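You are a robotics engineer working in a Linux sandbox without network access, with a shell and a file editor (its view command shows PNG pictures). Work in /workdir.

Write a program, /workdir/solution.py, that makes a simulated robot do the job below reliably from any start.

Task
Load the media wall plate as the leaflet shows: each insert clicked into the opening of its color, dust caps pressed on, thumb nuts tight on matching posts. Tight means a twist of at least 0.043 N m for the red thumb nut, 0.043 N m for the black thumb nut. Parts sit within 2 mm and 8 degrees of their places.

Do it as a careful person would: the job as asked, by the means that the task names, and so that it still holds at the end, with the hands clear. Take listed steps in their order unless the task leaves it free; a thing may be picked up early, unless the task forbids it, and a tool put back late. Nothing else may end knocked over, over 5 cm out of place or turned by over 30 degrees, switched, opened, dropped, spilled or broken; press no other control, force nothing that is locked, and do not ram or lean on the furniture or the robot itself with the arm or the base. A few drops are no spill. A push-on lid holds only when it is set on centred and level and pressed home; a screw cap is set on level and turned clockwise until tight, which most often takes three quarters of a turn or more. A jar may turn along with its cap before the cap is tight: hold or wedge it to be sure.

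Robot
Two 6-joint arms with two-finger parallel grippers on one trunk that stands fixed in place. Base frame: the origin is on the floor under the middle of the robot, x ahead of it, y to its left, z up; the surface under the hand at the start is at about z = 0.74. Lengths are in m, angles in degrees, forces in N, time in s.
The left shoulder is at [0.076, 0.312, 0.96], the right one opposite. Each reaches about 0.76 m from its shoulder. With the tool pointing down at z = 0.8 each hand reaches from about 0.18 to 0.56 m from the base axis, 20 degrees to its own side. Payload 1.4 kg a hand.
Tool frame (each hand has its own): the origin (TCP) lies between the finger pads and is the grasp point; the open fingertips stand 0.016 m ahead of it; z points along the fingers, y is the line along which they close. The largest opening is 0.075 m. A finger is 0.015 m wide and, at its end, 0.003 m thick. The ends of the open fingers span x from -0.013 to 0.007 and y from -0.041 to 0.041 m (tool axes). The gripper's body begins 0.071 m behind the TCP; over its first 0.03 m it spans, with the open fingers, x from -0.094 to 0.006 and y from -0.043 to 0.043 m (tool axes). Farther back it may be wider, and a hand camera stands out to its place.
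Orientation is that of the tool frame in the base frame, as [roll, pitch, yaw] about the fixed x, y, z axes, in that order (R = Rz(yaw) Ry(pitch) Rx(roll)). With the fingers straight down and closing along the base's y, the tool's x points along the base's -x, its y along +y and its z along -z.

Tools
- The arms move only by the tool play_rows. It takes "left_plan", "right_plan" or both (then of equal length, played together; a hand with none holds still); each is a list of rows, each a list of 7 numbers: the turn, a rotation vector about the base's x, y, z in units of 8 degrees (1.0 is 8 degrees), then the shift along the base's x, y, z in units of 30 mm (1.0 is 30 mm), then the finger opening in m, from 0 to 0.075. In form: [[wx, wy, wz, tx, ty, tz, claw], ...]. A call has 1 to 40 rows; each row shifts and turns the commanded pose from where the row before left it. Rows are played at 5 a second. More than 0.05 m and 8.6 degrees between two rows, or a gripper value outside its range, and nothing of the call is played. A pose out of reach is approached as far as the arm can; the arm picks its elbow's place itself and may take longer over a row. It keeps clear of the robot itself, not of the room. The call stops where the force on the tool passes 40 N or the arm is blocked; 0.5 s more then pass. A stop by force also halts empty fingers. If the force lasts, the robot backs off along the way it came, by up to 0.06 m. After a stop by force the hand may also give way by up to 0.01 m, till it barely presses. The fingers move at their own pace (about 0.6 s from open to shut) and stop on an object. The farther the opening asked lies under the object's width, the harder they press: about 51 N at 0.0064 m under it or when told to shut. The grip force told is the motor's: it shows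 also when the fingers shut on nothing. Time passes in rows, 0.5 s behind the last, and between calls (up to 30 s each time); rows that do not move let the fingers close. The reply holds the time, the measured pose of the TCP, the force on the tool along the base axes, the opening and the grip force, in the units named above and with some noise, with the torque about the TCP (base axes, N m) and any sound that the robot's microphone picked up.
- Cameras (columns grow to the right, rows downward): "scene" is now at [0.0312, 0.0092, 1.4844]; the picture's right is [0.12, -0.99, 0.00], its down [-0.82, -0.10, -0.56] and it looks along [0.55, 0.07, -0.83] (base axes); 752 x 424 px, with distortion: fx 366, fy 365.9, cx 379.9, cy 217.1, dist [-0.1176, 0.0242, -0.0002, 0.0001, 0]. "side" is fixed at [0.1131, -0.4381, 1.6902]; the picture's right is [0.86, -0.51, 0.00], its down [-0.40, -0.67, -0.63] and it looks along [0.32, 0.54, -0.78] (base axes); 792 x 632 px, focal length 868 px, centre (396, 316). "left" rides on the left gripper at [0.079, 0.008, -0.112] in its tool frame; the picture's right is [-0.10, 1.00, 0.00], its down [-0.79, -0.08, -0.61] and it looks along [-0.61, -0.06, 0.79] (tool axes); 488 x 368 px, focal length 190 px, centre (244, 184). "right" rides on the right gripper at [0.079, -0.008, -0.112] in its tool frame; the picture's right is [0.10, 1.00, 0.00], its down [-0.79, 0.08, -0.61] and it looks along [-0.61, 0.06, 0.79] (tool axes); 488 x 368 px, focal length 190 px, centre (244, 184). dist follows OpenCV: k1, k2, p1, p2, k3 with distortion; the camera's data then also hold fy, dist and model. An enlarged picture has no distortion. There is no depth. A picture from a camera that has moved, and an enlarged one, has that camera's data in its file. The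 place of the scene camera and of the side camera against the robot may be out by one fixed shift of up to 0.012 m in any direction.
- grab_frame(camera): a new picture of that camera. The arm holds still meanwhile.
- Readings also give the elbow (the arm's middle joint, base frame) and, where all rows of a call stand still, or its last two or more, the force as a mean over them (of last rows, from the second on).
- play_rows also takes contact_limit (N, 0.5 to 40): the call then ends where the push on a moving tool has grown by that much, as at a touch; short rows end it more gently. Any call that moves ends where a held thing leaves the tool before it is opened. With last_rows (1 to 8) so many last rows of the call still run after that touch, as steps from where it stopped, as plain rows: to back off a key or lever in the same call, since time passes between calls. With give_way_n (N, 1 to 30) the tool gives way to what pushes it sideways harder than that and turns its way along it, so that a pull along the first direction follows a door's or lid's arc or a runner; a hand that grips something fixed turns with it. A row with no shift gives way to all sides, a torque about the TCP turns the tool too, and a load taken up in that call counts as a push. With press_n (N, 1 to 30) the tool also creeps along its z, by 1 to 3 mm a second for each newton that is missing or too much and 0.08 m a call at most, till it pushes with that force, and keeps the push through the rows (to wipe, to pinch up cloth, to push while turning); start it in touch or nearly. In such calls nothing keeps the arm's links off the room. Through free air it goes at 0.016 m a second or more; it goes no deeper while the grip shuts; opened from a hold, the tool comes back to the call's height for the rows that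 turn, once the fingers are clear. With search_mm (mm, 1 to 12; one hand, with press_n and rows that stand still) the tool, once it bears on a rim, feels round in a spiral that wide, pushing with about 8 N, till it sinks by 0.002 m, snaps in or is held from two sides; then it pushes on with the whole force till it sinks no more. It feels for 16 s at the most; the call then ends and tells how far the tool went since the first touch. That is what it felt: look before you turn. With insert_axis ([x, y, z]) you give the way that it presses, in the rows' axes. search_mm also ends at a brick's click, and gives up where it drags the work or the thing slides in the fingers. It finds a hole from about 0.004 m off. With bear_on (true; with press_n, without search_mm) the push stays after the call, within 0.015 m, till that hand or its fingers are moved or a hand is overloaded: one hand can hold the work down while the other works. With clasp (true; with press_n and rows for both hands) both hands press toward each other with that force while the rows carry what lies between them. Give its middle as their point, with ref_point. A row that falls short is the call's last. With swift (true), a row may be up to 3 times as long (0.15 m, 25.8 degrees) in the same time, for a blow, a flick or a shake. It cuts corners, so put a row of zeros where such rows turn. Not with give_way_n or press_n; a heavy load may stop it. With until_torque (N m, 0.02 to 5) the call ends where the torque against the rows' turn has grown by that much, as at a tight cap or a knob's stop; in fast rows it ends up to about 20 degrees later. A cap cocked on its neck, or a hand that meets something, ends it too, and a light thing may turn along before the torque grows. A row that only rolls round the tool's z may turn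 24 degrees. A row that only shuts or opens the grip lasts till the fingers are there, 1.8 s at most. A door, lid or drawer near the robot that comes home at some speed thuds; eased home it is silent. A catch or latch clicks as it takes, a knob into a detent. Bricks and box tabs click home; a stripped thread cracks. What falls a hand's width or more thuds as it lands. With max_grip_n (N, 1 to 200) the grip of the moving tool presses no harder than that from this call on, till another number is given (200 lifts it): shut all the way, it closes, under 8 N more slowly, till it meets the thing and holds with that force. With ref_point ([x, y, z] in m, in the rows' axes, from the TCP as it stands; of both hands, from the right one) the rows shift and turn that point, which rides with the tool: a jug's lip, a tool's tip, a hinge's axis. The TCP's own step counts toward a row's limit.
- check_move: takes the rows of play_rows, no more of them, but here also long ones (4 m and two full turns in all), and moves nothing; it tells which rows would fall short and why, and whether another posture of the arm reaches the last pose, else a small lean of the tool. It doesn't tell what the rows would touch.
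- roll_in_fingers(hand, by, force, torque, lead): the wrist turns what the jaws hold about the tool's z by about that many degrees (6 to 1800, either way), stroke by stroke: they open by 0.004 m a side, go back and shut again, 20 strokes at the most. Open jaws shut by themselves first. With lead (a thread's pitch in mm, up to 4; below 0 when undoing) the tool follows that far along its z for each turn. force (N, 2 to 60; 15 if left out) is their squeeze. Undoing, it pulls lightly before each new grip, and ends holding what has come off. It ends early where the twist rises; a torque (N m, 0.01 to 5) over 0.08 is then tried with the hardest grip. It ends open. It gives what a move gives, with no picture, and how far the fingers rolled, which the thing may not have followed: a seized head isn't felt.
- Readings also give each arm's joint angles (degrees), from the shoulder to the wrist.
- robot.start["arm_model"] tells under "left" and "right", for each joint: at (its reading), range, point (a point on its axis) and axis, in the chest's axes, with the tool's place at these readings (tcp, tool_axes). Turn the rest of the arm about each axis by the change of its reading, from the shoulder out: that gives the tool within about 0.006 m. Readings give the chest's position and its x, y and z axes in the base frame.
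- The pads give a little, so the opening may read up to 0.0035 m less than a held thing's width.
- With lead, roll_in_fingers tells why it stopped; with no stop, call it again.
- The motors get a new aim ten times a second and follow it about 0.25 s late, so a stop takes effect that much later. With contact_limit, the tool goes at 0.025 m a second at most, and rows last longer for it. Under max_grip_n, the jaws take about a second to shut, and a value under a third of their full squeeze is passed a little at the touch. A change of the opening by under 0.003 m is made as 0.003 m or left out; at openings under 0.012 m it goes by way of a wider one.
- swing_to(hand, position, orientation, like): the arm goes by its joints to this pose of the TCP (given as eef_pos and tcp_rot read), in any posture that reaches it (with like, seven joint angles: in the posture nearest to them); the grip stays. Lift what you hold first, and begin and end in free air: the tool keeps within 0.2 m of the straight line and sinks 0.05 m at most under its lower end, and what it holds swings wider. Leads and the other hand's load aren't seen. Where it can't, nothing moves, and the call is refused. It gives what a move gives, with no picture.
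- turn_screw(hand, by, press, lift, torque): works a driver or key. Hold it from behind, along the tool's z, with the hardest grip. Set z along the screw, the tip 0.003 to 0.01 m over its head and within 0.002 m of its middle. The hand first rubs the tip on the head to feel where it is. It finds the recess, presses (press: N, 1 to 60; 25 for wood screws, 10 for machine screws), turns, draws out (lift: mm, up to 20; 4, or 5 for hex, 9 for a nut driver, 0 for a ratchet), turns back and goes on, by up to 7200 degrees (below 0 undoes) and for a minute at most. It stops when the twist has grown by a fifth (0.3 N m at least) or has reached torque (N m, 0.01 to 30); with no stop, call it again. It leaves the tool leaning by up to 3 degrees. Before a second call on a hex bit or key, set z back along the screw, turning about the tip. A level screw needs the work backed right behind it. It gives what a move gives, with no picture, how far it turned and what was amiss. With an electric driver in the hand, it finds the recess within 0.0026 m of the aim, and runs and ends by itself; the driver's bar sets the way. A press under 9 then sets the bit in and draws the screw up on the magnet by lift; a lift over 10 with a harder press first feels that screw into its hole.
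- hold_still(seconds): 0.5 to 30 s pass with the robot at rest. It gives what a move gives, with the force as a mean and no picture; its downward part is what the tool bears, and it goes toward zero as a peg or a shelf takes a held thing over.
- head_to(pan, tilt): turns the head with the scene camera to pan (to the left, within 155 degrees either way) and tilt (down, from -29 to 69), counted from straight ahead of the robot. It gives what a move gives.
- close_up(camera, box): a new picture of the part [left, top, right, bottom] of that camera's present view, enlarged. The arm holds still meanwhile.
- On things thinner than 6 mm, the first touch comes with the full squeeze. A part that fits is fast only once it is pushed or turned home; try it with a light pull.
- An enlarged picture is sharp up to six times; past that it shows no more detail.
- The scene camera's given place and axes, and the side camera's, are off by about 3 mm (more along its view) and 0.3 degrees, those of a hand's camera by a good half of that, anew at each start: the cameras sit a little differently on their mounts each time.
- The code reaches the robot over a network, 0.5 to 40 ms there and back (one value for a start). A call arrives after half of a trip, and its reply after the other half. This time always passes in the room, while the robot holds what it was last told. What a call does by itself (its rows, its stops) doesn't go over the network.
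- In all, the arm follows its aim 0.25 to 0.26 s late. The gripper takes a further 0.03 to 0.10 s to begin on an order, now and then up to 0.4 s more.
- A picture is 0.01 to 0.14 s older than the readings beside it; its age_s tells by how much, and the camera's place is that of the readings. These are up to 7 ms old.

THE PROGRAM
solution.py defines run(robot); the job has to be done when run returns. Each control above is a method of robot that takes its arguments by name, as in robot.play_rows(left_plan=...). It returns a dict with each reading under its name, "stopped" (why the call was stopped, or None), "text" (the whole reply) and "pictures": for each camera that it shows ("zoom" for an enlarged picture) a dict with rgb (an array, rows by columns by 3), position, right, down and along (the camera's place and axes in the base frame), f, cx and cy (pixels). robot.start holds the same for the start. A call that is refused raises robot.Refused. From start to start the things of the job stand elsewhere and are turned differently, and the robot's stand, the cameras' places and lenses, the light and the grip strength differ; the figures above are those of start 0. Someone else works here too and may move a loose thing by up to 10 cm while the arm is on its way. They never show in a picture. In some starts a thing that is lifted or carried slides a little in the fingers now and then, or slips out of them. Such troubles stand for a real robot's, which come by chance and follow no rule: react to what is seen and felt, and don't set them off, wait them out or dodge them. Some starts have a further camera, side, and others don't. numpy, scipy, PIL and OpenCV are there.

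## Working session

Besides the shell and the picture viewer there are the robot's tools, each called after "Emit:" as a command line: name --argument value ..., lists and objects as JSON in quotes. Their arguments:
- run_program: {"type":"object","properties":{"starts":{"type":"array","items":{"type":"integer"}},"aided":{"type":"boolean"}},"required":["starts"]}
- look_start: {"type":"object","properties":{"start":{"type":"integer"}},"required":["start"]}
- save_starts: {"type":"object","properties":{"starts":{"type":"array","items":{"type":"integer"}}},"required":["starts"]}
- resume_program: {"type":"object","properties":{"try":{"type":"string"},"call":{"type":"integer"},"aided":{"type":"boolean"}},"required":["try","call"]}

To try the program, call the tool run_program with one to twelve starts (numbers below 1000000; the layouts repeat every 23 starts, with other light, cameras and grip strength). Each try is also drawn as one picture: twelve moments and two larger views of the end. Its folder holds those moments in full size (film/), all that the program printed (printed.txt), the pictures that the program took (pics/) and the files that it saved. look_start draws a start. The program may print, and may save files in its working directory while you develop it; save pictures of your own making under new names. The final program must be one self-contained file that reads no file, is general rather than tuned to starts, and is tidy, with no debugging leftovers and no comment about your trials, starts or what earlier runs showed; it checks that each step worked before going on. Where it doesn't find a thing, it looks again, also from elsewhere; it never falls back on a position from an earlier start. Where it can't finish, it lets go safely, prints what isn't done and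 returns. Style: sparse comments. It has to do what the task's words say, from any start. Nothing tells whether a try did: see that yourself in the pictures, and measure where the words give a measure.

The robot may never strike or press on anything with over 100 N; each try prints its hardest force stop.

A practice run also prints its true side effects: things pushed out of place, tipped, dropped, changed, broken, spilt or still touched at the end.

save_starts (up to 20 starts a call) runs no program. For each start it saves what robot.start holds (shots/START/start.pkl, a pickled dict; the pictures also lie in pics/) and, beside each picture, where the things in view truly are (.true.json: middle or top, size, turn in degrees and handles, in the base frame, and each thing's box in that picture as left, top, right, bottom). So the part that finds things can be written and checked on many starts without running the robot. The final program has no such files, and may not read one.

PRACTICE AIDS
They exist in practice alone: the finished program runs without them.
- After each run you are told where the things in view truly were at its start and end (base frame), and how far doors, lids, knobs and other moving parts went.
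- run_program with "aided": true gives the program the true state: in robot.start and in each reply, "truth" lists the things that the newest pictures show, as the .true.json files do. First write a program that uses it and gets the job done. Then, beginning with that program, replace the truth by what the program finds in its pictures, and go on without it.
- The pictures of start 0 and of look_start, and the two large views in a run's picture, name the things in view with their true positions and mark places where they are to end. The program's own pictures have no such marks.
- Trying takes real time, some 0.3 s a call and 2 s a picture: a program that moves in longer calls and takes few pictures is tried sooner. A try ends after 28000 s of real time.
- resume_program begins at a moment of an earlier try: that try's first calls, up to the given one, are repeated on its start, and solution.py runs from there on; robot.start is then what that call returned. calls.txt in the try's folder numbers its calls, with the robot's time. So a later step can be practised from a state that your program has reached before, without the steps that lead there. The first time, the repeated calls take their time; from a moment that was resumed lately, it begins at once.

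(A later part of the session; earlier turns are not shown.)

```bash
cd /workdir && cat src/a_kin.py src/b_shapes.py src/c_things.py
```

```text
import functools
import itertools

import cv2
import numpy as np
from scipy.optimize import least_squares
from scipy.spatial.transform import Rotation

HANDS = ('left', 'right')
X, Y, Z = np.eye(3)


def unit(v):
    v = np.asarray(v, float)
    return v / max(np.linalg.norm(v), 1e-12)


def rot(axis, degrees):
    return cv2.Rodrigues(unit(axis) * np.radians(degrees))[0]


def rotvec(R):
    return Rotation.from_matrix(R).as_rotvec()


def angle(R):
    return np.degrees(np.arccos(np.clip((np.trace(R[:3, :3]) - 1) / 2, -1, 1)))


def between(a, b):
    return np.degrees(np.arccos(np.clip(unit(a) @ unit(b), -1, 1)))


def pose(R=None, p=(0, 0, 0)):
    T = np.eye(4)
    if R is not None:
        T[:3, :3] = R
    T[:3, 3] = p
    return T


def inv(T):
    return pose(T[:3, :3].T, -T[:3, :3].T @ T[:3, 3])


def apply(T, points):
    return np.asarray(points, float) @ T[:3, :3].T + T[:3, 3]


def shifted(T, d):
    return pose(T[:3, :3], T[:3, 3] + d)


def twist(v):
    return pose(cv2.Rodrigues(np.array(v[:3], float))[0], v[3:6])


def blend(A, B, s):
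    turn = cv2.Rodrigues(s * rotvec(B[:3, :3] @ A[:3, :3].T))[0]
    return pose(turn @ A[:3, :3], (1 - s) * A[:3, 3] + s * B[:3, 3])


DOWN = np.diag([-1.0, 1.0, -1.0])
UPPER, FORE, FORE_BEND = 0.264, np.hypot(0.245, 0.06), np.arctan2(0.06, 0.245)
WRIST, HAND, HAND_OFF = 0.074, 0.1663, 0.044
LOW = np.array([-148, -88, 2, -88, 2, -118.0])
HIGH = np.array([173, 118, 175, 88, 178, 118.0])


def side_of(hand):
    return 1.0 if hand == 'left' else -1.0


def solve_arm(hand, T):
    """Joint angles for a stack of tool poses, and the room left in reach (m) and joint range (degrees)."""
    T = np.asarray(T, float)
    s = side_of(hand)
    R = T[..., :3, :3]
    w = T[..., :3, 3] - R @ np.array([HAND_OFF, 0, HAND]) - np.array([0.06, 0.3 * s, 0.96])
    az = np.arctan2(w[..., 1], w[..., 0])
    c, n = np.cos(az)[..., None], np.sin(az)[..., None]
    M = np.stack([c * R[..., 0, :] + n * R[..., 1, :], c * R[..., 1, :] - n * R[..., 0, :], R[..., 2, :]], -2) @ DOWN
    pitch = np.arctan2(M[..., 0, 2], M[..., 2, 2])
    sway = -np.arcsin(np.clip(M[..., 1, 2], -1, 1))
    roll = np.arctan2(M[..., 1, 0], M[..., 1, 1])
    r = np.hypot(w[..., 0], w[..., 1]) - 0.02 + WRIST * np.sin(pitch)
    h = w[..., 2] + WRIST * np.cos(pitch)
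    d = np.maximum(np.hypot(r, h), 1e-6)
    bend = np.arccos(np.clip((d * d - UPPER ** 2 - FORE ** 2) / (2 * UPPER * FORE), -1, 1))
    q1 = np.arctan2(r, h) - np.arctan2(FORE * np.sin(bend), UPPER + FORE * np.cos(bend))
    q2 = bend + FORE_BEND
    q = np.degrees(np.stack([-s * az, q1, q2, pitch + np.pi - q1 - q2, np.pi / 2 + s * sway, s * roll], -1))
    return q, UPPER + FORE - d, np.minimum(q - LOW, HIGH - q).min(-1)


def arm_frames(hand, q):
    """Shoulder, elbow, wrist and hand-root points and the tool pose for six joint angles."""
    s = side_of(hand)
    A = rot(Z, -s * q[0])
    shoulder = np.array([0.06, 0.3 * s, 0.96]) + A @ [0.02, 0, 0]
    elbow = shoulder + A @ rot(Y, q[1]) @ [0, 0, UPPER]
    wrist = elbow + A @ rot(Y, q[1] + q[2] - 90) @ [0.245, 0, 0.06]
    B = A @ rot(Y, q[1] + q[2] + q[3] - 180)
    root = wrist - B @ [0, 0, WRIST]
    R = B @ rot(X, s * (q[4] - 90)) @ rot(Z, s * q[5]) @ DOWN
    return np.array([shoulder, elbow, wrist, root]), pose(R, root + R @ [HAND_OFF, 0, HAND])


# ---------------------------------------------------------------- shapes


class Solid:
    """A convex body between two matching outlines."""

    def __init__(self, low, high, paint=None, round_=False, edges=True):
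        low, high = np.asarray(low, float), np.asarray(high, float)
        n = len(low)
        self.points, self.paint = np.vstack([low, high]), paint
        self.middle = self.points.mean(0)
        self.radius = np.linalg.norm(self.points - self.middle, axis=1).max()
        self.faces = [[i, (i + 1) % n, n + (i + 1) % n, n + i] for i in range(n)] + [list(range(n)), list(range(n, 2 * n))]
        normals = []
        for face in self.faces:
            p = self.points[face]
            normal = unit(np.cross(p - p.mean(0), np.roll(p, -1, 0) - p.mean(0)).sum(0))
            normals.append(normal if normal @ (p.mean(0) - self.middle) > 0 else -normal)
        self.normals = np.array(normals)
        self.levels = (self.points @ self.normals.T).max(0)
        self.edges = []
        for i in range(n if edges else 0):
            j = (i + 1) % n
            self.edges += [(low[i], high[i], normals[i - 1], normals[i], round_),
                           (low[i], low[j], normals[i], normals[n], edges == 'outline'),
                           (high[i], high[j], normals[i], normals[n + 1], edges == 'outline')]

    def hides(self, points, eye):
        height = points @ self.normals.T - self.levels
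        rate = (eye - points) @ self.normals.T
        t = -height / np.where(np.abs(rate) < 1e-12, 1e-12, rate)
        enter = np.where(rate < 0, t, 0).max(1)
        leave = np.where(rate >= 0, t, 1).min(1)
        return (leave - enter) * np.linalg.norm(eye - points, axis=1) > 3e-4

    def distance(self, points):
        return (points @ self.normals.T - self.levels).max(-1)


def rectangle(w, d, z, x=0.0, y=0.0):
    return np.array([[x + i * w / 2, y + j * d / 2, z] for i, j in ((-1, -1), (1, -1), (1, 1), (-1, 1))]) / 1000


def circle(d, z, x=0.0, y=0.0, n=20):
    a = np.arange(n) * 2 * np.pi / n
    return np.c_[x + d / 2 * np.cos(a), y + d / 2 * np.sin(a), np.full(n, z)] / 1000


def box(w, d, z0, z1, paint=None, x=0.0, y=0.0, **k):
    return Solid(rectangle(w, d, z0, x, y), rectangle(w, d, z1, x, y), paint, **k)


def rod(d, z0, z1, paint=None, top=None, **k):
    return Solid(circle(d, z0), circle(top or d, z1), paint, round_=True, **k)


class Model:
    """Solids and drawn outlines, sampled along their edges and over their faces."""

    def __init__(self, solids, outlines=(), step=0.001, spots=None):
        self.solids = solids
        self.points = np.vstack([s.points for s in solids])
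        self.middle = (self.points.min(0) + self.points.max(0)) / 2
        self.radius = np.linalg.norm(self.points - self.middle, axis=1).max()
        edges = [e for s in solids for e in s.edges]
        for outline, normal in outlines:
            edges += [(a, b, normal, normal, False) for a, b in zip(outline, np.roll(outline, -1, 0))]
        rows = []
        for a, b, na, nb, smooth in edges:
            n = max(1, int(np.linalg.norm(b - a) / step))
            rows += [[*(a + (b - a) * (i + 0.5) / n), *unit(b - a), *na, *nb, smooth] for i in range(n)]
        rows = np.array(rows).reshape(-1, 13)
        rows = rows[self.distance(rows[:, :3]) > -5e-5]
        self.at, self.way, self.na, self.nb = (rows[:, i:i + 3] for i in (0, 3, 6, 9))
        self.smooth = rows[:, 12] > 0
        self.spot, self.spot_normal, self.spot_paint = self.cover(spots or 2 * step)

    def cover(self, step):
        rng, points, normals, paints = np.random.default_rng(0), [], [], []
        for s in self.solids:
            for face, normal in zip(s.faces, s.normals):
                p = s.points[face]
                area = np.linalg.norm(np.cross(p - p[0], np.roll(p, -1, 0) - p[0]).sum(0)) / 2
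                for _ in range(int(area / step ** 2 + rng.random())):
                    i, u, v = rng.integers(len(p)), rng.random(), np.sqrt(rng.random())
                    q = p.mean(0) + 0.9 * v * (u * p[i] + (1 - u) * p[i - 1] - p.mean(0))
                    points.append(q), normals.append(normal), paints.append(s.paint or '')
        points, normals = np.array(points).reshape(-1, 3), np.array(normals).reshape(-1, 3)
        free = self.distance(points + 2e-4 * normals) > 0
        return points[free], normals[free], np.array(paints)[free]

    def distance(self, points):
        return np.min([s.distance(points) for s in self.solids], axis=0)

    def hides(self, points, eye):
        hidden = np.zeros(len(points), bool)
        for s in self.solids:
            hidden |= s.hides(points, eye)
        return hidden

    def edges_seen(self, eye):
        ray = eye - self.at
        ray /= np.linalg.norm(ray, axis=1)[:, None]
        a, b = (self.na * ray).sum(1), (self.nb * ray).sum(1)
        outline = (a > 0) != (b > 0)
        i = np.flatnonzero(outline | (~self.smooth & (np.minimum(a, b) > 0.12)))
        return i[~self.hides(self.at[i] + 5e-5 * (self.na[i] + self.nb[i]), eye)]

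    def spots_seen(self, eye):
        ray = eye - self.spot
        facing = (self.spot_normal * ray).sum(1) / np.linalg.norm(ray, axis=1)
        i = np.flatnonzero(facing > 0.15)
        i = i[~self.hides(self.spot[i] + 1e-4 * self.spot_normal[i], eye)]
        return i, facing[i]


class Wire:
    """Lines that are always in view."""

    def __init__(self, lines, samples=14):
        steps = (np.arange(samples)[:, None] + 0.5) / samples
        pairs = [(a, b) for line in lines for a, b in zip(line, line[1:])]
        self.at = np.vstack([a + (b - a) * (0.15 + 0.7 * steps) for a, b in pairs])
        self.way = np.repeat([unit(b - a) for a, b in pairs], samples, axis=0)

    def edges_seen(self, eye):
        return np.arange(len(self.at))


# ---------------------------------------------------------------- the things of the job

TABLE, PLATE_TOP, BOARD_TOP = 0.74, 0.78, 0.752
OPENINGS = {'blue': (-46, 21), 'white': (0, 21), 'red': (46, 21), 'orange': (-46, -21), 'grey': (0, -21), 'black': (46, -21)}


def holder_model():
    holes = [(rectangle(15.1, 16.7, 0, x, y), Z) for x, y in OPENINGS.values()]
    labels = [(rectangle(22.1, 9.1, 0, x, np.sign(y) * 38.6), Z) for x, y in OPENINGS.values()]
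    rails = [box(188.9, 28.6, -34, -5, y=y) for y in (-54.9, 54.9)]
    return Model([box(161.8, 114.2, -5, 0), *rails, box(210, 162, -40, -34, edges=False)], holes + labels, 0.003, 0.01)


def board_model():
    pockets = [(rectangle(15.9, 17.5, 24, x, 33), Z) for x in (-50, 0, 50)]
    return Model([box(160, 120, -12, 0), box(150, 40, 0, 24, y=33)], pockets, 0.003, 0.01)


def insert_model(paint, height, extras=(), outlines=()):
    nose = [box(14.6, 16.2, -7.5, 0, paint), Solid(rectangle(11.8, 13.4, -9), rectangle(14.6, 16.2, -7.5), paint)]
    return Model([box(16.6, 20.6, 0, height, paint), box(8.5, 21.6, 0.3, 9.2, paint), *nose, *extras], outlines)


def jack_model(paint):
    return insert_model(paint, 14, [box(3.5, 18, 14, 22, 'white', x=x) for x in (-5, 5)])


def post_model(paint):
    return insert_model(paint, 14, [rod(10.6, -20, -9, 'brass'), rod(8.5, -21, -20, 'brass', 10.6),
                                    rod(5.9, 14, 24.8, 'brass'), rod(5.9, 24.8, 26, 'brass', 4.2)])


def coax_model():
    return insert_model('white', 13, [rod(9.4, -18, -9, 'brass'), rod(7.6, -19, -18, 'brass', 9.4),
                                      rod(9.4, 13, 24, 'brass'), rod(9.4, 24, 25, 'brass', 7.6)])


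def cap_model():
    walls = [box(2.1, 23.2, 0, 8, 'white', x=x) for x in (-8.15, 8.15)] + [box(14.2, 2, 0, 8, 'white', y=y) for y in (-10.6, 10.6)]
    return Model([box(18.4, 23.2, 8, 11.5, 'white'), *walls])


def nut_model(paint):
    return Model([rod(13.4, 0, 1, paint, 15.1), rod(15.1, 1, 14.6, paint), rod(15.1, 14.6, 15.5, paint, 11, edges='outline'),
                  rod(11, 15.5, 16, paint, 4, edges='outline')], [(circle(6.7, 0), -Z)])


def finger_outline(gap):
    tips = [[(4.5, s * (gap / 2 + t), 16.6) for t in (0.6, 2)] for s in (-1, 1)]
    backs = [[(7.6, s * (gap / 2 + t), z) for t, z in ((1.45, 12.6), (6.4, -15.3), (13.95, -33.4))] for s in (-1, 1)]
    return Wire([np.array(line) / 1000 for line in tips + backs])


@functools.lru_cache(None)
def hand_model(gap):
    """The gripper in its tool frame, for an opening in whole millimetres."""
    cuts = ((16.5, 1, 5.5, 2), (9, -8, 7, 3), (-15, -28, 7, 6.4), (-42, -58, 7, 17), (-52, -93, 7, 21), (-62, -94, 7, 25))
    solids = []
    for s in (-1, 1):
        rings = [np.array([[a, gap / 2, z], [b, gap / 2, z], [b, gap / 2 + t, z], [a, gap / 2 + t, z]]) * [1e-3, s * 1e-3, 1e-3]
                 for z, a, b, t in cuts]
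        solids += [Solid(u, v, edges=False) for u, v in zip(rings, rings[1:])]
    solids += [box(101, 88, -88, -62, x=-43.5, edges=False), box(60, 60, -200, -88, x=-44, edges=False),
               box(90, 24, -128, -108, x=30, edges=False), box(26, 40, -134, -106, x=86, edges=False)]
    return Model(solids, spots=1)
```

```bash
cd /workdir && cat src/d_vision.py src/e_arm.py
```

```text
# ---------------------------------------------------------------- vision


class View:
    """A picture without distortion, with the camera's pose in the frame in which things are fitted."""

    def __init__(self, picture, camera):
        self.rgb, self.camera = picture['rgb'], camera
        self.f, self.centre = picture['f'], np.array([picture['cx'], picture['cy']]) - 0.5
        self.size = np.array(self.rgb.shape[1::-1])
        soft = cv2.GaussianBlur(np.sqrt(self.rgb.astype(np.float32) + 4), (0, 0), 1.0)
        grey = soft.mean(2, keepdims=True)
        soft = grey + 1.6 * (soft - grey)
        self.gx, self.gy = (cv2.Sobel(soft, cv2.CV_32F, i, 1 - i, ksize=3) / 8 for i in (1, 0))
        self.grain = float(np.median(np.sqrt((self.gx ** 2 + self.gy ** 2).mean(2))))
        self.maps = {}

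    def project(self, points):
        p = apply(inv(self.camera), points)
        return self.centre + self.f * p[..., :2] / np.maximum(p[..., 2:], 1e-3)

    def ray(self, uv):
        d = (np.asarray(uv, float) - self.centre) / self.f
        return np.concatenate([d, np.ones_like(d[..., :1])], -1) @ self.camera[:3, :3].T

    def on_level(self, uv, z):
        d = self.ray(uv)
        return self.camera[:3, 3] + d * (z - self.camera[2, 3]) / d[..., 2:]

    def inside(self, uv, border=3):
        return ((uv > border) & (uv < self.size - 1 - border)).all(-1)

    def clear(self, points, others):
        free = np.ones(len(points), bool)
        eye = self.camera[:3, 3]
        if len(points):
            middle = points.mean(0)
            reach, line = np.linalg.norm(points - middle, axis=1).max(), unit(eye - middle)
            for model, T in others:
                d = apply(T, model.middle) - middle
                if np.linalg.norm(d - max(d @ line, 0) * line) < reach + model.radius:
                    free &= ~model.hides(apply(inv(T), points + 4e-4 * line), apply(inv(T), eye))
        return free

    def outline(self, model, T, others=(), crop=True):
        """The model's edge samples in view: their numbers, pixels and normals."""
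        i = model.edges_seen(apply(inv(T), self.camera[:3, 3]))
        points = apply(T, model.at[i])
        uv = self.project(points)
        way = self.project(points + 1e-4 * model.way[i] @ T[:3, :3].T) - uv
        length = np.linalg.norm(way, axis=1)
        depth = apply(inv(self.camera), points)[:, 2]
        keep = (depth > 0.02) & (length * depth > 0.15e-4 * self.f) & self.clear(points, others)
        if crop:
            keep &= self.inside(uv)
        return i[keep], uv[keep], way[keep, ::-1] * [1, -1] / length[keep, None]

    def contrast(self, uv, normal, offsets):
        """How much the picture looks like an edge at these offsets across each sample, from 0 to 1, and the slope."""
        along = normal[:, ::-1] * [1, -1]
        gx = gy = 0
        for t in (-2, 0, 2):
            at = ((uv + t * along)[:, None] + offsets[None, :, None] * normal[:, None]).astype(np.float32)
            gx = gx + cv2.remap(self.gx, at, None, cv2.INTER_LINEAR) / 3
            gy = gy + cv2.remap(self.gy, at, None, cv2.INTER_LINEAR) / 3
        n = normal[:, None, None]
        across = ((gx * n[..., 0] + gy * n[..., 1]) ** 2).mean(2)
        aside = ((gx * n[..., 1] - gy * n[..., 0]) ** 2).mean(2)
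        clean = np.maximum(across - 3 * aside, 0)
        return clean / (clean + (0.07 + 1.5 * self.grain) ** 2 + 3 * aside), np.sqrt(across)

    def crests(self, uv, normal, reach):
        offsets = np.arange(-reach - 1, reach + 2.0)
        worth, slope = self.contrast(uv, normal, offsets)
        a, b, c = slope[:, :-2], slope[:, 1:-1], slope[:, 2:]
        near = cv2.dilate(slope, np.ones((1, 7), np.uint8))[:, 1:-1]
        worth = np.where((b >= a) & (b > c), worth[:, 1:-1] * np.minimum(1, 2.5 * b / (near + 1e-6)) ** 2, 0)
        return offsets[1:-1] + 0.5 * (a - c) / np.minimum(a - 2 * b + c, -1e-6) * (worth > 0), worth

    def agreement(self, model, T, others=(), slack=1.0):
        i, uv, normal = self.outline(model, T, others)
        if len(i) < 12:
            return 0.0
        place, worth = self.crests(uv, normal, int(2 * slack + 1))
        return float((worth * np.exp(-0.5 * (place / slack) ** 2)).max(1).mean())

    def pulls(self, model, T, others, width):
        """For each edge sample, how a turn and a shift of the model move it, and the edges found across it."""
        i, uv, normal = self.outline(model, T, others)
        if len(i) < 12:
            return None
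        M = inv(self.camera) @ T
        p = apply(M, model.at[i])
        pull = np.c_[normal, -(normal * p[:, :2]).sum(1) / p[:, 2]] * (self.f / p[:, 2:]) @ M[:3, :3]
        return np.c_[np.cross(model.at[i], pull), pull], *self.crests(uv, normal, width)

    def coarse(self, shrink):
        if shrink not in self.maps:
            layers = []
            for a in np.arange(8) * np.pi / 8:
                across = ((self.gx * np.cos(a) + self.gy * np.sin(a)) ** 2).mean(2)
                aside = ((self.gx * np.sin(a) - self.gy * np.cos(a)) ** 2).mean(2)
                clean = np.maximum(across - 4 * aside, 0).astype(np.float32)
                edge = np.sqrt(clean / (clean + np.float32(0.15 + 2 * self.grain) ** 2))
                edge = cv2.dilate(cv2.blur(edge, (3, 3)), np.ones((shrink | 1,) * 2, np.uint8))
                layers.append(cv2.GaussianBlur(edge, (0, 0), 0.6 * shrink)[::shrink, ::shrink])
            mean = np.mean(layers, axis=0)
            self.maps[shrink] = {k: layer - 0.6 * mean for k, layer in enumerate(layers)}
        return self.maps[shrink]

    def slide(self, layers, terms, reach, shrink):
        """Sum of layers under a template for every shift of it; terms are (layer, pixel, weight)."""
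        r = int(np.ceil(reach / shrink))
        total = np.zeros((2 * r + 1, 2 * r + 1), np.float32)
        for key, uv, weight in terms:
            layer = layers[key]
            u, v = int(round(uv[0] / shrink)) - r, int(round(uv[1] / shrink)) - r
            u0, v0 = max(u, 0), max(v, 0)
            u1, v1 = min(u + 2 * r + 1, layer.shape[1]), min(v + 2 * r + 1, layer.shape[0])
            if u1 > u0 and v1 > v0:
                total[v0 - v:v1 - v, u0 - u:u1 - u] += np.float32(weight) * layer[v0:v1, u0:u1]
        return total, r

    def edge_terms(self, model, T, others, most=120):
        _, uv, normal = self.outline(model, T, others, crop=False)
        pick = np.flatnonzero(self.inside(uv, -20))
        pick = pick[np.linspace(0, len(pick) - 1, min(most, len(pick))).astype(int)]
        bins = np.round(np.arctan2(normal[pick, 1], normal[pick, 0]) * 8 / np.pi).astype(int) % 8
        return [(k, p, 1 / len(pick)) for k, p in zip(bins, uv[pick])]

    def swung(self, T, point, shift):
        """The pose turned about the camera so that the point moves by this shift in the picture."""
        eye = self.camera[:3, 3]
        a, b = unit(point - eye), unit(self.ray(self.project(point) + shift))
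        return pose(None, eye) @ pose(rot(np.cross(a, b), between(a, b)), (0, 0, 0)) @ pose(None, -eye) @ T


def spread_of(turn, shift):
    return np.diag(np.r_[np.radians(np.ones(3) * turn), np.ones(3) * shift / 1000] ** 2)


def fit(views, model, T, spread, others=(), reach=8, about=None):
    """Pull the model onto the edges. spread is the covariance of its turn and shift from the expected pose."""
    about, prior = T if about is None else about, np.linalg.inv(spread)
    for width in [w for w in (24, 16, 10, 6, 4) if w <= reach] + [3, 2]:
        found = [p for p in (view.pulls(model, T, others, width) for view in views) if p]
        off, step = inv(about) @ T, np.zeros(6)
        off = np.r_[rotvec(off[:3, :3]), off[:3, 3]]
        for sigma in np.maximum(np.array([0.6, 0.45, 0.35, 0.3]) * width, 0.7):
            A, b = prior.copy(), -prior @ off
            for J, place, worth in found:
                w = worth * np.exp(-0.5 * ((place - (J @ step)[:, None]) / sigma) ** 2)
                total = w.sum(1)
                weight = total / (total + 0.25) / max(sigma, 1.0) ** 2 * min(1.0, 40 / len(J))
                A += J.T @ (J * weight[:, None])
                b += J.T @ (weight * (w * place).sum(1) / (total + 1e-9))
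            step = np.linalg.solve(A, b)
        T = T @ twist(step)
    return T


def locate(view, model, T, reach, spread, others=(), turns=(-4, 0, 4), scales=(0.9, 0.95, 1, 1.05, 1.1)):
    """Find a large thing whose picture is out by up to reach pixels. Gives how well it agrees, and its pose."""
    eye, middle, found = view.camera[:3, 3], T[:3, 3], []
    for turn, scale in itertools.product(turns, scales):
        H = pose(rot(middle - eye, turn) @ T[:3, :3], eye + (middle - eye) * scale)
        total, r = view.slide(view.coarse(4), view.edge_terms(model, H, others), reach, 4)
        v, u = np.unravel_index(total.argmax(), total.shape)
        found.append((total[v, u], view.swung(H, H[:3, 3], (np.array([u, v]) - r) * 4)))
    fits = []
    for _, H in sorted(found, key=lambda f: -f[0])[:3]:
        for width in (16, 4):
            H = fit([view], model, H, spread, others, width)
        fits.append((view.agreement(model, H, others), H))
    return max(fits, key=lambda f: f[0])


# ---------------------------------------------------------------- arms

STIFFNESS = np.array([80, 80, 80, 10, 10, 10.0])
OPEN = 0.075
STEPS = []


def camera_of(picture):
    u, _, v = np.linalg.svd(np.c_[picture['right'], picture['down'], picture['along']])
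    return pose(u @ v, picture['position'])


def gap_of(A, B):
    """Turn (degrees) and shift (mm) from A to B, in A's axes."""
    D = inv(A) @ B
    return np.r_[np.degrees(rotvec(D[:3, :3])), 1000 * D[:3, 3]]


def zoom(robot, name, lens, camera, point, width):
    """An enlarged view that is about this wide at the point."""
    p = apply(inv(camera), point)
    size = np.array(lens['rgb'].shape[1::-1], float)
    x = p[:2] / max(p[2], 0.02)
    if lens.get('dist') is not None:
        x = x * (1 + lens['dist'][0] * (x @ x) + lens['dist'][1] * (x @ x) ** 2)
    half = size / 2 * np.clip(width * lens['f'] / max(p[2], 0.02) / size[0], 1 / 6, 1)
    middle = np.clip(np.array([lens['cx'], lens['cy']]) + lens['f'] * x, half, size - half)
    area = [int(round(v)) for v in (*(middle - half), *(middle + half))]
    return robot.close_up(camera=name, box=area)['pictures']['zoom']


class Arm:
    """One arm, driven in joint angles so that friction and softness can be allowed for."""

    def __init__(self, robot, hand):
        self.robot, self.hand, self.side = robot, hand, side_of(hand)
        self.take(robot.hold_still(seconds=0.5))
        self.aim, self.claw, self.in_step = self.q, self.gap, False
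        self.lens = robot.grab_frame(camera=hand)['pictures'][hand]
        self.mount = self.rated_mount = inv(self.read_pose) @ camera_of(self.lens)
        self.offsets, self.base, self.sightings = np.zeros(6), np.zeros(3), []
        self.lag = np.array([[0.4, 1.4, 1, 1, 1, 0.7], [-0.4, -1.4, -1, -1, -1, -0.7]])

    def take(self, reply):
        h, self.reply = self.hand, reply
        R = Rotation.from_euler('xyz', reply[h + '_tcp_rot'], degrees=True).as_matrix()
        self.read_pose = pose(R, reply[h + '_eef_pos'])
        self.q = solve_arm(h, self.read_pose)[0]
        self.gap = reply[h + '_finger_gap']
        self.force = np.array(reply.get(h + '_mean force', reply[h + '_ft_force']))
        self.torque = np.array(reply[h + '_torque'])

    def tool(self, q=None):
        return shifted(arm_frames(self.hand, (self.q if q is None else q) + self.offsets)[1], self.base)

    def camera(self):
        return self.tool() @ self.mount

    def solve(self, T):
        T = np.array(T)
        T[..., :3, 3] -= self.base
        q, reach, _ = solve_arm(self.hand, T)
        q = q - self.offsets
        return q, reach, np.minimum(q - LOW, HIGH - q).min(-1)

    def joints(self, T):
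        return self.solve(T)[0]

    def jacobian(self, q, point):
        """Shift of a point that rides with the tool, and the tool's turn, for each radian of each joint."""
        T = self.tool(q)
        moved = [self.tool(q + d) @ inv(T) for d in np.eye(6) * 0.01]
        return np.array([np.r_[apply(D, point) - point, rotvec(D[:3, :3])] for D in moved]).T / np.radians(0.01)

    def look(self, point, width):
        return View(zoom(self.robot, self.hand, self.lens, self.camera(), point, width), self.camera())

    def swing(self, q):
        T = arm_frames(self.hand, q)[1]
        turn = Rotation.from_matrix(T[:3, :3]).as_euler('xyz', degrees=True)
        self.robot.swing_to(hand=self.hand, position=T[:3, 3].tolist(), orientation=turn.tolist(), like=np.insert(q, 2, 0).tolist())
        self.aim, self.in_step = q, True
        self.play([q] * 2)

    def play(self, aims, **options):
        """Send the motors through these joint angles. Tells whether all of it was played."""
        path, pace = [self.aim], 3 if options.get('swift') else 1
        for q in aims:
            A, B, last = arm_frames(self.hand, path[-1])[1], arm_frames(self.hand, q)[1], path[-1]
            n = 1 + int(max(np.linalg.norm(B[:3, 3] - A[:3, 3]) / 0.04, angle(B @ inv(A)) / 7, np.abs(q - last).max() / 9) / pace)
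            path += [last + (q - last) * (i + 1) / n for i in range(n)]
        poses = [arm_frames(self.hand, q)[1] for q in path]
        rows = [[*(np.degrees(rotvec(B[:3, :3] @ A[:3, :3].T)) / 8).tolist(), *((B[:3, 3] - A[:3, 3]) / 0.03).tolist(), float(self.claw)]
                for A, B in zip(poses, poses[1:])]
        for i in range(0, len(rows), 40):
            self.take(self.robot.play_rows(**{self.hand + '_plan': rows[i:i + 40]}, **options))
            if self.reply['stopped']:
                self.aim, self.in_step = self.q, False
                return False
        self.aim = path[-1]
        return True

    def follow(self, path, load=0.0, still=1, learn=True):
        """Bring the joints along this path; each motor's aim leads by what its friction takes."""
        before, last, lead, aims = self.q, self.q, self.lag.mean(0), []
        for q in path:
            moving = np.abs(q - last) > 0.04
            lead = np.where(moving, np.where(q > last, self.lag[0], self.lag[1]), lead)
            last = np.where(moving, q, last)
            aims.append(q + lead + load)
        done = self.play(aims + aims[-1:] * still)
        if done and learn:
            for way, sign in enumerate((1, -1)):
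                moved = (lead == self.lag[way]) & (np.abs(self.q - before) > 0.6)
                seen = np.clip(self.aim - self.q, self.lag[way] - 0.6, self.lag[way] + 0.6)
                self.lag[way] += 0.5 * moved * (seen - self.lag[way])
        return done

    def line(self, T, step=0.012, **options):
        A = self.tool()
        n = 1 + int(max(np.linalg.norm(T[:3, 3] - A[:3, 3]) / step, angle(T @ inv(A)) / 5))
        return self.follow(self.joints([blend(A, T, (i + 1) / n) for i in range(n)]), **options)

    def settle(self, T, point, within=0.0005, up=0.0015, turn=1.2, rounds=6):
        """Bring a point that rides with the tool to its place, taking up small errors in the wrist.

        An error in height is counted along the arc on which the shoulder would lower the point."""
        local, push = apply(inv(T), point), np.zeros(6)
        arc = self.jacobian(self.q, point)[:3, 1]
        weigh = np.diag(1 / np.r_[within, within, up, np.full(3, np.radians(turn))])
        weigh[:2, 2] = -arc[:2] / arc[2] / within
        for turn_number in range(rounds + 1):
            now = self.tool()
            error = weigh @ np.r_[point - apply(now, local), rotvec(T[:3, :3] @ now[:3, :3].T)]
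            if np.abs(error).max() < 1 or turn_number == rounds:
                return np.abs(error).max() < 1
            J = weigh @ self.jacobian(self.q, apply(now, local)) * np.radians(1)
            choices = []
            for free in itertools.product((0, 1), repeat=6):
                free = np.array(free)
                step = np.linalg.solve((J * free).T @ (J * free) + 1e-3 * np.eye(6), (J * free).T @ error)
                scatter = (J * free * [0.15, 0.25, 0.25, 0.15, 0.15, 0.15]) ** 2
                choices.append((((error - J @ step) ** 2).sum() + 0.5 * scatter.sum() + 1e-3 * step @ step, step))
            step = min(choices, key=lambda c: c[0])[1]
            before, aim = self.q, self.aim
            if not self.follow([self.q + step + np.where(push * step > 0, push, 0)] * 2, still=0, learn=False):
                return False
            STEPS.append((self.hand, before, aim, step, push, self.lag.copy(), self.aim, self.q))
            stuck = (np.abs(step) > 0.04) & (np.abs(self.q - before) < np.minimum(0.08, 0.4 * np.abs(step)))
            push = stuck * (np.where(push * step > 0, push, 0) + 0.15 * np.sign(step))

    def sink(self, depth, point, rows=3):
        """Lower a point by the shoulder alone, so that the other joints stay where they were set."""
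        step = np.degrees(-depth / self.jacobian(self.q, point)[2, 1]) * np.eye(6)[1]
        return self.follow([self.q + step * (i + 1) / rows for i in range(rows)], learn=False)

    def load(self, q, point, force, torque=(0, 0, 0)):
        """How far the motors' aims must lead for the tool to bear on a point with this force."""
        return np.degrees(self.jacobian(q, point).T @ np.r_[force, torque] / STIFFNESS)

    def grip(self, opening, force=None):
        self.claw = float(np.clip(opening, 0, OPEN))
        self.play([self.aim] * 3, **({'max_grip_n': force} if force else {}))

    def calibrate(self, camera):
        """Refit the joints' offsets, given one more true pose of the hand's camera."""
        self.sightings.append((self.q, camera))

        def mount(x):
            return self.rated_mount @ twist(np.r_[np.radians(x[9:12]), x[12:] / 1000])

        def misfit(x):
            gaps = [gap_of(shifted(arm_frames(self.hand, q + x[:6])[1], x[6:9] / 1000) @ mount(x), C) for q, C in self.sightings]
            return np.r_[np.ravel(np.array(gaps) * [4, 4, 4, 1, 1, 1]), x / np.repeat([2, 2, 5, 0.15, 0.3], 3)]

        x = least_squares(misfit, np.zeros(15)).x
        self.offsets, self.base, self.mount = x[:6], x[6:9] / 1000, mount(x)
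```

```bash
cd /workdir && cat dev/base1.py dev/base2.py dev/e8.py dev/e9.py dev/e10.py dev/util.py dev/mont.py tools_list.py
```

```text
import pickle
np.set_printoptions(precision=2, suppress=True, linewidth=200)
OUT = open('out.txt', 'w')
def say(*a): print(*a, file=OUT, flush=True)
def draw(view, items, others=()):
    im = np.ascontiguousarray(view.rgb[..., ::-1]).copy()
    for model, T, col in items:
        for p in view.outline(model, T, others)[1]:
            cv2.circle(im, tuple(np.round(p * 8).astype(int)), 5, col, -1, cv2.LINE_AA, 3)
    return im
COUNT = [0]
def show(view, items, name, others=()):
    COUNT[0] += 1; cv2.imwrite(f'v{COUNT[0]:03d}_{name}.png', draw(view, [(m, T, (0, 255, 0)) for m, T in items], others))
def grasp_pose(p, yaw, tilt):
    return pose(rot(Z, yaw) @ DOWN @ rot(Y, -tilt), p)
def truth(reply, name):
    return [t for t in reply['truth'] if name in t['name']]
def extra(r):
    return [l for l in r['text'].split('\n') if not l.startswith(('left', 'right', 'chest', 'head'))]
HOLDER = holder_model()
def travel(arm, T):
    q = arm.joints(T); n = 1 + int(np.abs(q - arm.q).max() / 8)
    arm.follow([arm.q + (q - arm.q) * (i + 1) / n for i in range(n)], still=2)
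def startup(robot, h, P):
    arm = Arm(robot, h); sd = arm.side
    arm.claw = OPEN; arm.swing(arm.joints(grasp_pose((0.33, 0.25 * sd, 0.95), 0, 0)))
    v = arm.look(apply(arm.tool(), (0, 0, 0)), 0.135); W = finger_outline(75)
    fits = []
    for depth in (-3, 0, 3):
        sc, T = locate(v, W, arm.tool() @ pose(None, arm.mount[:3, 2] * depth / 1000), 16, spread_of(0.2, 2), turns=(0,), scales=(1,))
        fits.append((sc, T))
    sc, T = max(fits, key=lambda f: f[0]); e = apply(inv(arm.tool()), T[:3, 3]); say('fingers', h, round(sc, 2), e * 1000)
    arm.mount = arm.rated_mount = shifted(arm.mount, -e)
    for d, yaw, tilt in (((-0.08, 0.1, 0.16), -70, 10), ((-0.04, 0.05, 0.12), -20, 25), ((-0.08, 0.0, 0.13), 15, 20)):
        travel(arm, grasp_pose(P[:3, 3] + np.array(d) * [1, sd, 1], yaw * sd, tilt))
        v = arm.look(P[:3, 3], 0.29); sc, T = locate(v, HOLDER, P, 100, spread_of(5, 20))
        if sc > 0.4: arm.calibrate(P @ inv(T) @ v.camera)
    say('cal', arm.offsets, arm.base * 1000, 'lag', arm.lag.ravel())
    return arm
SCENE = []
def fit_near(arm, M, S, width, reach, spread, name, others=()):
    v = arm.look(apply(S, M.middle), width); sc, S2 = locate(v, M, S, reach, spread, others, turns=(0,), scales=(0.97, 1, 1.03) if reach > 40 else (1,)); show(v, [(M, S2)], name, others)
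    say(name, round(sc, 2), gap_of(S, S2)); return S2
def level(S, round_=None):
    return pose(rot(Z, np.degrees(np.arctan2(S[1, 0], S[0, 0]))) if round_ is None else round_[:3, :3], S[:3, 3])
def pick(arm, M, S, G, opening, force, round_=False):
    arm.claw = opening; back = -(S @ G)[:3, 2] * [1, 1, 0]
    travel(arm, shifted(S @ G, back * 0.03 + [0, 0, 0.09])); arm.line(shifted(S @ G, back * 0.015 + [0, 0, 0.03]))
    S = level(fit_near(arm, M, S, 0.09, 60, spread_of(2, 3), 'pre'), S if round_ else None)
    arm.line(shifted(S @ G, [0, 0, 0.004]), step=0.008); arm.settle(S @ G, S[:3, 3] + [0, 0, 0.01], 0.0008, 0.001, 1.5, 3); say('at', gap_of(S @ G, arm.tool()), arm.force)
    arm.grip(0, force); say('grip', arm.gap, arm.reply[arm.hand + '_grip_force'])
    H = inv(arm.tool()) @ S
    arm.line(shifted(arm.tool(), [0, 0, 0.025]), step=0.005); arm.line(shifted(arm.tool(), [0, 0, 0.04]))
    S2 = fit_near(arm, M, arm.tool() @ H, 0.06, 30, spread_of((3, 3, 0.1) if round_ else 3, 2), 'held')
    return inv(arm.tool()) @ S2
def align(arm, M, H, P, seat, nose, extra_things=()):
    """seat: pose in plate frame where the part's lowest point is about to enter"""
    travel(arm, shifted(P @ seat @ inv(H), [0, 0, 0.05])); arm.line(shifted(P @ seat @ inv(H), [0, 0, 0.008]), step=0.008)
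    for k in range(7):
        others = [(M, arm.tool() @ H)] + [(m, P @ T) for m, T in extra_things]
        v = arm.look((P @ seat)[:3, 3] - [0, 0, 0.01], 0.17); sc, P2 = locate(v, HOLDER, P, 24, spread_of(1, 3), others, turns=(0,), scales=(1,))
        if k == 1:
            sv = View(zoom(arm.robot, 'scene', SCENE[0], camera_of(SCENE[0]), P[:3, 3], 0.1), None); sv.camera = SCENE[1]
            hand = (hand_model(round(arm.gap * 1000)), arm.tool())
            sc2, P3 = locate(sv, HOLDER, P2, 24, spread_of(1, 3), others + [hand], turns=(0,), scales=(1,)); sv.camera = P2 @ inv(P3) @ sv.camera
            near = arm.look(apply(arm.tool() @ H, M.middle), 0.06); S = arm.tool() @ H
            S2 = fit([near, sv], M, S, spread_of((2, 2, 0.1), 2), [hand], 6); say('two views', round(sc2, 2), gap_of(S, S2), near.agreement(M, S2, [hand]), sv.agreement(M, S2, [hand]))
            u, w = sv.project(S[:3, 3]).astype(int); im = draw(sv, [(M, S2, (0, 255, 0)), (HOLDER, P2, (0, 0, 255))] + [(m, P2 @ T, (255, 0, 0)) for m, T in extra_things], [hand, (M, S2)])
            COUNT[0] += 1; cv2.imwrite(f'v{COUNT[0]:03d}_scene.png', cv2.resize(im[max(w - 92, 0):w + 92, max(u - 122, 0):u + 122], None, fx=2, fy=2)); show(near, [(M, S2)], 'near', [hand])
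            H[:] = inv(arm.tool()) @ S2
        P = P2; goal = P @ seat; point = apply(goal, nose); arc = arm.jacobian(arm.q, point)[:3, 1]; arc = arc / arc[2]
        e = apply(arm.tool() @ H, nose) - point; miss = (e - arc * e[2]) * 1000
        say('align', round(sc, 2), miss, round(e[2] * 1000, 1), gap_of(goal, arm.tool() @ H)[:3], arm.reply['t'])
        if k and np.abs(miss).max() < 0.5 and 0.001 < e[2] < 0.008: break
        up = arc * 0.004
        arm.settle(shifted(goal, up) @ inv(H), point + up, 0.0004, 0.003, 1.5, 4)
    show(v, [(HOLDER, P)] + others, 'hover')
    return P, e[2]
def press(arm, point, forces, goal, H):
    base, q0 = arm.aim, arm.q
    low = base + arm.load(q0, point, (0, 0, -4))
    arm.play([low] * 2); say('low', gap_of(goal, arm.tool() @ H), arm.force)
    for F in forces:
        top = base + arm.load(q0, point, (0, 0, -F))
        done = arm.play([(low + top) / 2, top, top, low, low], swift=True); say('pulse', F, done, gap_of(goal, arm.tool() @ H), arm.force, extra(arm.reply))
        if not done or 'heard' in arm.reply['text']: break
    arm.play([arm.q] * 2)
def insert(arm, name, M, hgt, lowest, P, tilt):
    t = truth(arm.robot.start, name)[0]; S = pose(rot(Z, t['yaw']), np.array(t['centre']) + [0, 0, lowest - hgt / 2])
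    G = grasp_pose((0, 0, 0.0118), 90, tilt) @ pose(None, (0, 0, -0.008))
    H = pick(arm, M, S, G, 0.034, 200)
    seat = pose(None, (*np.array(OPENINGS[name]) / 1000, 0))
    P, h = align(arm, M, H, P, shifted(seat, [0, 0, lowest]), (0, 0, -lowest)); goal = P @ seat
    if lowest > 0.01:
        arm.line(shifted(goal, [0, 0, 0.013]) @ inv(H), step=0.004, learn=False); say('rod in', gap_of(goal, arm.tool() @ H), arm.force)
        point = goal[:3, 3]; arc = arm.jacobian(arm.q, point)[:3, 1]; up = arc / arc[2] * 0.003
        arm.settle(shifted(goal, up + [0, 0, 0.009]) @ inv(H), point + up, 0.0005, 0.002, 1.5, 4); say('set', gap_of(goal, arm.tool() @ H), arm.force); h = gap_of(goal, arm.tool() @ H)[5] / 1000 - 0.009
    arm.sink(h + 0.006, goal[:3, 3]); say('sunk', gap_of(goal, arm.tool() @ H), arm.force)
    press(arm, goal[:3, 3] + [0, 0, 0.008], (9, 12, 15, 18, 21, 25, 30), goal, H)
    arm.grip(0.03); arm.line(shifted(arm.tool(), [0, 0, 0.06]), learn=False)
    if not arm.in_step: arm.swing(arm.q)
    say(truth(arm.robot.grab_frame(camera='scene'), name)); return seat
def run(robot):
    try: job(robot)
    finally: pickle.dump(STEPS, open('steps.pkl', 'wb'))
def job(robot):
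    t = truth(robot.start, 'holder')[0]; P = pose(rot(Z, t['yaw']), (*t['centre'][:2], 0.78))
    robot.head_to(pan=float(np.degrees(np.arctan2(P[1, 3], P[0, 3]))), tilt=55); SCENE.append(robot.grab_frame(camera='scene')['pictures']['scene'])
    z = zoom(robot, 'scene', SCENE[0], camera_of(SCENE[0]), P[:3, 3], 0.1); v = View(z, camera_of(z)); sc, T = locate(v, HOLDER, P, 60, spread_of(1, 10), turns=(0,), scales=(1,)); SCENE.append(P @ inv(T) @ v.camera); say('scene', sc, gap_of(P, T))
    if truth(robot.start, 'black speaker')[0]['tilt'] < 5:
        arm = startup(robot, 'right', P); post = post_model('black')
        seat = insert(arm, 'black', post, 0.047, 0.021, P, 38)
        M = nut_model('black'); t = truth(robot.start, 'black thumb')[0]; S = pose(None, np.array(t['centre']) - [0, 0, 0.008])
        G = grasp_pose((0, 0, 0.0125), 0, 38) @ pose(None, (0, 0, -0.008))
        H = pick(arm, M, S, G, 0.034, 10, True)
        top = seat @ pose(rot(Z, 90 + 65), (0, 0, 0.026))
        P2, h = align(arm, M, H, P, top, (0, 0, 0), [(post, seat)]); goal = P2 @ top; axis = goal[:3, 3]
        arm.sink(h + 0.004, axis); say('sunk', gap_of(goal, arm.tool() @ H), arm.force, extra(arm.reply))
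        v = arm.look(axis, 0.06); show(v, [], 'nut_on')
        for k in range(12):
            T0 = arm.tool() @ inv(H @ inv(H)); z = (T0 @ H)[2, 3]
            start = shifted(goal, [0, 0, z - axis[2]])
            path = [arm.joints(start @ pose(rot(Z, -a), (0, 0, 0)) @ inv(H)) for a in np.arange(5, 86, 5)]
            arm.follow([q + arm.load(q, axis, (0, 0, -3)) for q in path], learn=False)
            say('turned', k, gap_of(goal @ pose(rot(Z, -85)), arm.tool() @ H), arm.force, arm.torque, arm.gap, extra(arm.reply))
            v = arm.look(axis, 0.06); show(v, [], 'turned')
            if k == 0: arm.play([arm.q] * 2); arm.play([arm.aim + arm.load(arm.q, axis, (0, 0, 0))] * 2); say('eased', gap_of(goal @ pose(rot(Z, -85)), arm.tool() @ H), arm.force)
            arm.play([arm.q]); arm.grip(0.026)
            say(truth(robot.grab_frame(camera='scene'), 'black thumb'))
            arm.follow(path[::-2], learn=False); arm.settle(start @ inv(H), start[:3, 3], 0.001, 0.001, 2, 2); arm.grip(0, 10)
            if arm.gap < 0.01: break
        arm.grip(0.03); arm.line(shifted(arm.tool(), [0, 0, 0.06]))
    else:
        arm = startup(robot, 'left', P); jack = jack_model('blue')
        seat = insert(arm, 'blue', jack, 0.031, 0.009, P, 38)
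        insert(arm, 'orange', jack, 0.031, 0.009, P, 38)
        M = cap_model(); t = [t for t in truth(robot.start, 'cap') if t['tilt'] < 3][0]; yaw = (t['yaw'] + 90 + 105) % 180 - 105 - 90
        S = pose(rot(Z, yaw), np.array(t['centre']) - [0, 0, 0.006])
        G = grasp_pose((0, 0, 0.0115), 90, 38) @ pose(None, (0, 0, -0.008))
        H = pick(arm, M, S, G, 0.034, 15)
        top = shifted(seat, [0, 0, 0.022])
        P2, h = align(arm, M, H, P, top, (0, 0, 0), [(jack, seat)]); goal = P2 @ top
        arm.sink(h + 0.004, goal[:3, 3]); say('sunk', gap_of(goal, arm.tool() @ H), arm.force, extra(arm.reply))
        v = arm.look(goal[:3, 3], 0.06); show(v, [], 'cap_on')
        press(arm, goal[:3, 3] + [0, 0, 0.005], (6, 9, 12, 15, 18), goal, H)
        v = arm.look(goal[:3, 3], 0.06); show(v, [], 'cap_pressed')
        arm.grip(0.03); arm.line(shifted(arm.tool(), [0, 0, 0.06]), learn=False); show(arm.look(goal[:3, 3], 0.08), [], 'left')
        say(truth(robot.grab_frame(camera='scene'), 'cap'))
def run(robot):
    t = truth(robot.grab_frame(camera='scene'), 'holder')[0]; P = pose(rot(Z, t['yaw']), (*t['centre'][:2], 0.78))
    arm = startup(robot, 'right', P); seat = P @ pose(None, (*np.array(OPENINGS['black']) / 1000, 0))
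    def nut(): 
        t = truth(robot.grab_frame(camera='scene'), 'black thumb'); return (t[0]['centre'][2], t[0]['yaw']) if t else None
    z = nut()[0] - 0.008; yaws = np.linspace(80, -25, 16)
    def path(z): return arm.joints([grasp_pose((*seat[:2, 3], z + 0.0115), y, 40) @ pose(None, (0, 0, -0.008)) for y in yaws])
    arm.claw = 0.036; travel(arm, shifted(arm.tool(path(z)[0]), [0, 0, 0.05])); arm.line(arm.tool(path(z)[0]))
    for k, force in enumerate([10] * 19 + [6, 6, 15, 15, 25, 25, 200, 200]):
        qs = path(max(z - 0.00029 * k, 0.794)); axis = np.array([*seat[:2, 3], 0.805])
        arm.grip(0, force); gap = arm.gap
        arm.follow([q + arm.load(q, axis, (0, 0, -1)) for q in qs[1:]], learn=False)
        e = extra(arm.reply); ts = [arm.torque]; f = arm.force
        if k > 10:
            for i in range(3): arm.play([arm.aim]); ts.append(arm.torque)
        say(k, force, gap, arm.gap, arm.reply['right_grip_force'], f, np.array(ts)[:, 2], gap_of(arm.tool(qs[-1]), arm.tool()), e, end='') if 0 else say(k, force, gap, arm.gap, arm.reply['right_grip_force'], f, np.array(ts)[:, 2], gap_of(arm.tool(qs[-1]), arm.tool()), e[:1] + [x for x in e if 'heard' in x or 'stopped' in x])
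        arm.claw = 0.036; arm.play([arm.aim, arm.q])
        if k > 10 or k % 4 == 0: say('     ', nut())
        arm.follow(qs[-2::-1], learn=False, still=0)
    arm.line(shifted(arm.tool(), [0, 0, 0.06])); show(arm.look(seat[:3, 3], 0.06), [], 'end')
def run(robot):
    data = {'views': []}
    arms = {h: Arm(robot, h) for h in HANDS}
    for h, arm in arms.items():
        arm.claw = OPEN; arm.swing(arm.joints(grasp_pose((0.2, 0.47 * arm.side, 0.97), 50 * arm.side, 0)))
    robot.head_to(pan=0, tilt=55); r = robot.grab_frame(camera='scene'); lens = r['pictures']['scene']; data['lens'] = lens; data['truth'] = r['truth']
    for x in (0.63, 0.46):
        for y in (0.36, 0.12, -0.12, -0.34):
            data['views'].append(zoom(robot, 'scene', lens, camera_of(lens), (x, y, 0.75), 0.1))
    data['wide'] = [zoom(robot, 'scene', lens, camera_of(lens), (0.55, y, 0.75), 0.6) for y in (0.22, -0.18)]
    pickle.dump(data, open('data.pkl', 'wb'))
exec(open('/workdir/src/a_kin.py').read())
import pickle, glob
np.set_printoptions(precision=4, suppress=True, linewidth=200)
def load(run):
    return pickle.load(open(glob.glob(f'/workdir/runs/{run}*/log.pkl')[0], 'rb'))
def proj(p, pts):
    d = np.asarray(pts, float) - p['position']
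    z = d @ p['along']
    return np.stack([p['cx'] + p['f'] * (d @ p['right']) / z, p['cy'] + p.get('fy', p['f']) * (d @ p['down']) / z], -1)
def rectify(p, T, ur, vr, res, grid=10, U=X, V=Y, O=(0, 0, 0)):
    us = np.arange(ur[0], ur[1], res); vs = np.arange(vr[0], vr[1], res)
    P = (us[None, :, None] * U + vs[:, None, None] * V + np.array(O)) / 1000
    uv = proj(p, apply(T, P)).astype(np.float32) - 0.5
    im = cv2.remap(np.ascontiguousarray(p['rgb'][..., ::-1]), uv[..., 0], uv[..., 1], cv2.INTER_CUBIC)
    if grid:
        o = im.copy()
        for u in range(int(np.ceil(ur[0] / grid)) * grid, int(ur[1]), grid):
            x = int(round((u - ur[0]) / res)); cv2.line(o, (x, 0), (x, im.shape[0]), (0, 255, 255) if u else (0, 0, 255), 1)
        for v in range(int(np.ceil(vr[0] / grid)) * grid, int(vr[1]), grid):
            y = int(round((v - vr[0]) / res)); cv2.line(o, (0, y), (im.shape[1], y), (0, 255, 255) if v else (0, 0, 255), 1)
        im = cv2.addWeighted(im, 0.7, o, 0.3, 0)
        for u in range(int(np.ceil(ur[0] / grid)) * grid, int(ur[1]), grid):
            cv2.putText(im, str(u), (int((u - ur[0]) / res) - 8, 10), 0, 0.33, (0, 255, 0), 1)
        for v in range(int(np.ceil(vr[0] / grid)) * grid, int(vr[1]), grid):
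            cv2.putText(im, str(v), (0, int((v - vr[0]) / res) + 4), 0, 0.33, (0, 255, 0), 1)
    return im
def stack(ims, cols):
    H = max(i.shape[0] for i in ims); W = max(i.shape[1] for i in ims)
    ims = [cv2.copyMakeBorder(i, 0, H - i.shape[0] + 2, 0, W - i.shape[1] + 2, cv2.BORDER_CONSTANT) for i in ims]
    while len(ims) % cols: ims.append(np.zeros_like(ims[0]))
    return np.vstack([np.hstack(ims[i:i + cols]) for i in range(0, len(ims), cols)])
for f in ('b_shapes', 'd_vision'): exec(open(f'/workdir/src/{f}.py').read())
exec(open('/workdir/dev/plate0.py').read())
import sys, cv2, numpy as np
out, cols, scale = sys.argv[1], int(sys.argv[2]), float(sys.argv[3])
ims = [cv2.imread(f) for f in sys.argv[4:]]
H = max(i.shape[0] for i in ims); W = max(i.shape[1] for i in ims)
def pad(i, name):
    o = np.zeros((H, W, 3), np.uint8); o[:i.shape[0], :i.shape[1]] = i
    o = cv2.resize(o, None, fx=scale, fy=scale, interpolation=cv2.INTER_AREA if scale < 1 else cv2.INTER_CUBIC)
    cv2.putText(o, name.split('/')[-1][:-4], (2, 11), 0, 0.4, (0, 255, 255), 1)
    return o
ims = [pad(i, n) for i, n in zip(ims, sys.argv[4:])]
while len(ims) % cols: ims.append(np.zeros_like(ims[0]))
cv2.imwrite(out, np.vstack([np.hstack(ims[i:i + cols]) for i in range(0, len(ims), cols)]))
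import json, glob, os, pickle, sys
for s in range(20):
    T = {}
    for cam in ['scene','side','left','right']:
        f = f'shots/{s}/pics/000_{cam}.true.json'
        if os.path.exists(f):
            for t in json.load(open(f))['things']:
                T[(t['name'], tuple(t['centre']))] = t
    st = pickle.load(open(f'shots/{s}/start.pkl','rb'))
    print('== start', s, list(st['pictures']), st['head pan, tilt'], st['chest position'], st['left_eef_pos'], st['right_eef_pos'])
    for k in sorted(T):
        t = T[k]
        print('   %-22s %s yaw %6.0f tilt %4d z %s' % (t['name'], t['centre'], t['yaw'], t['tilt'], t['foot_top_z']))
```

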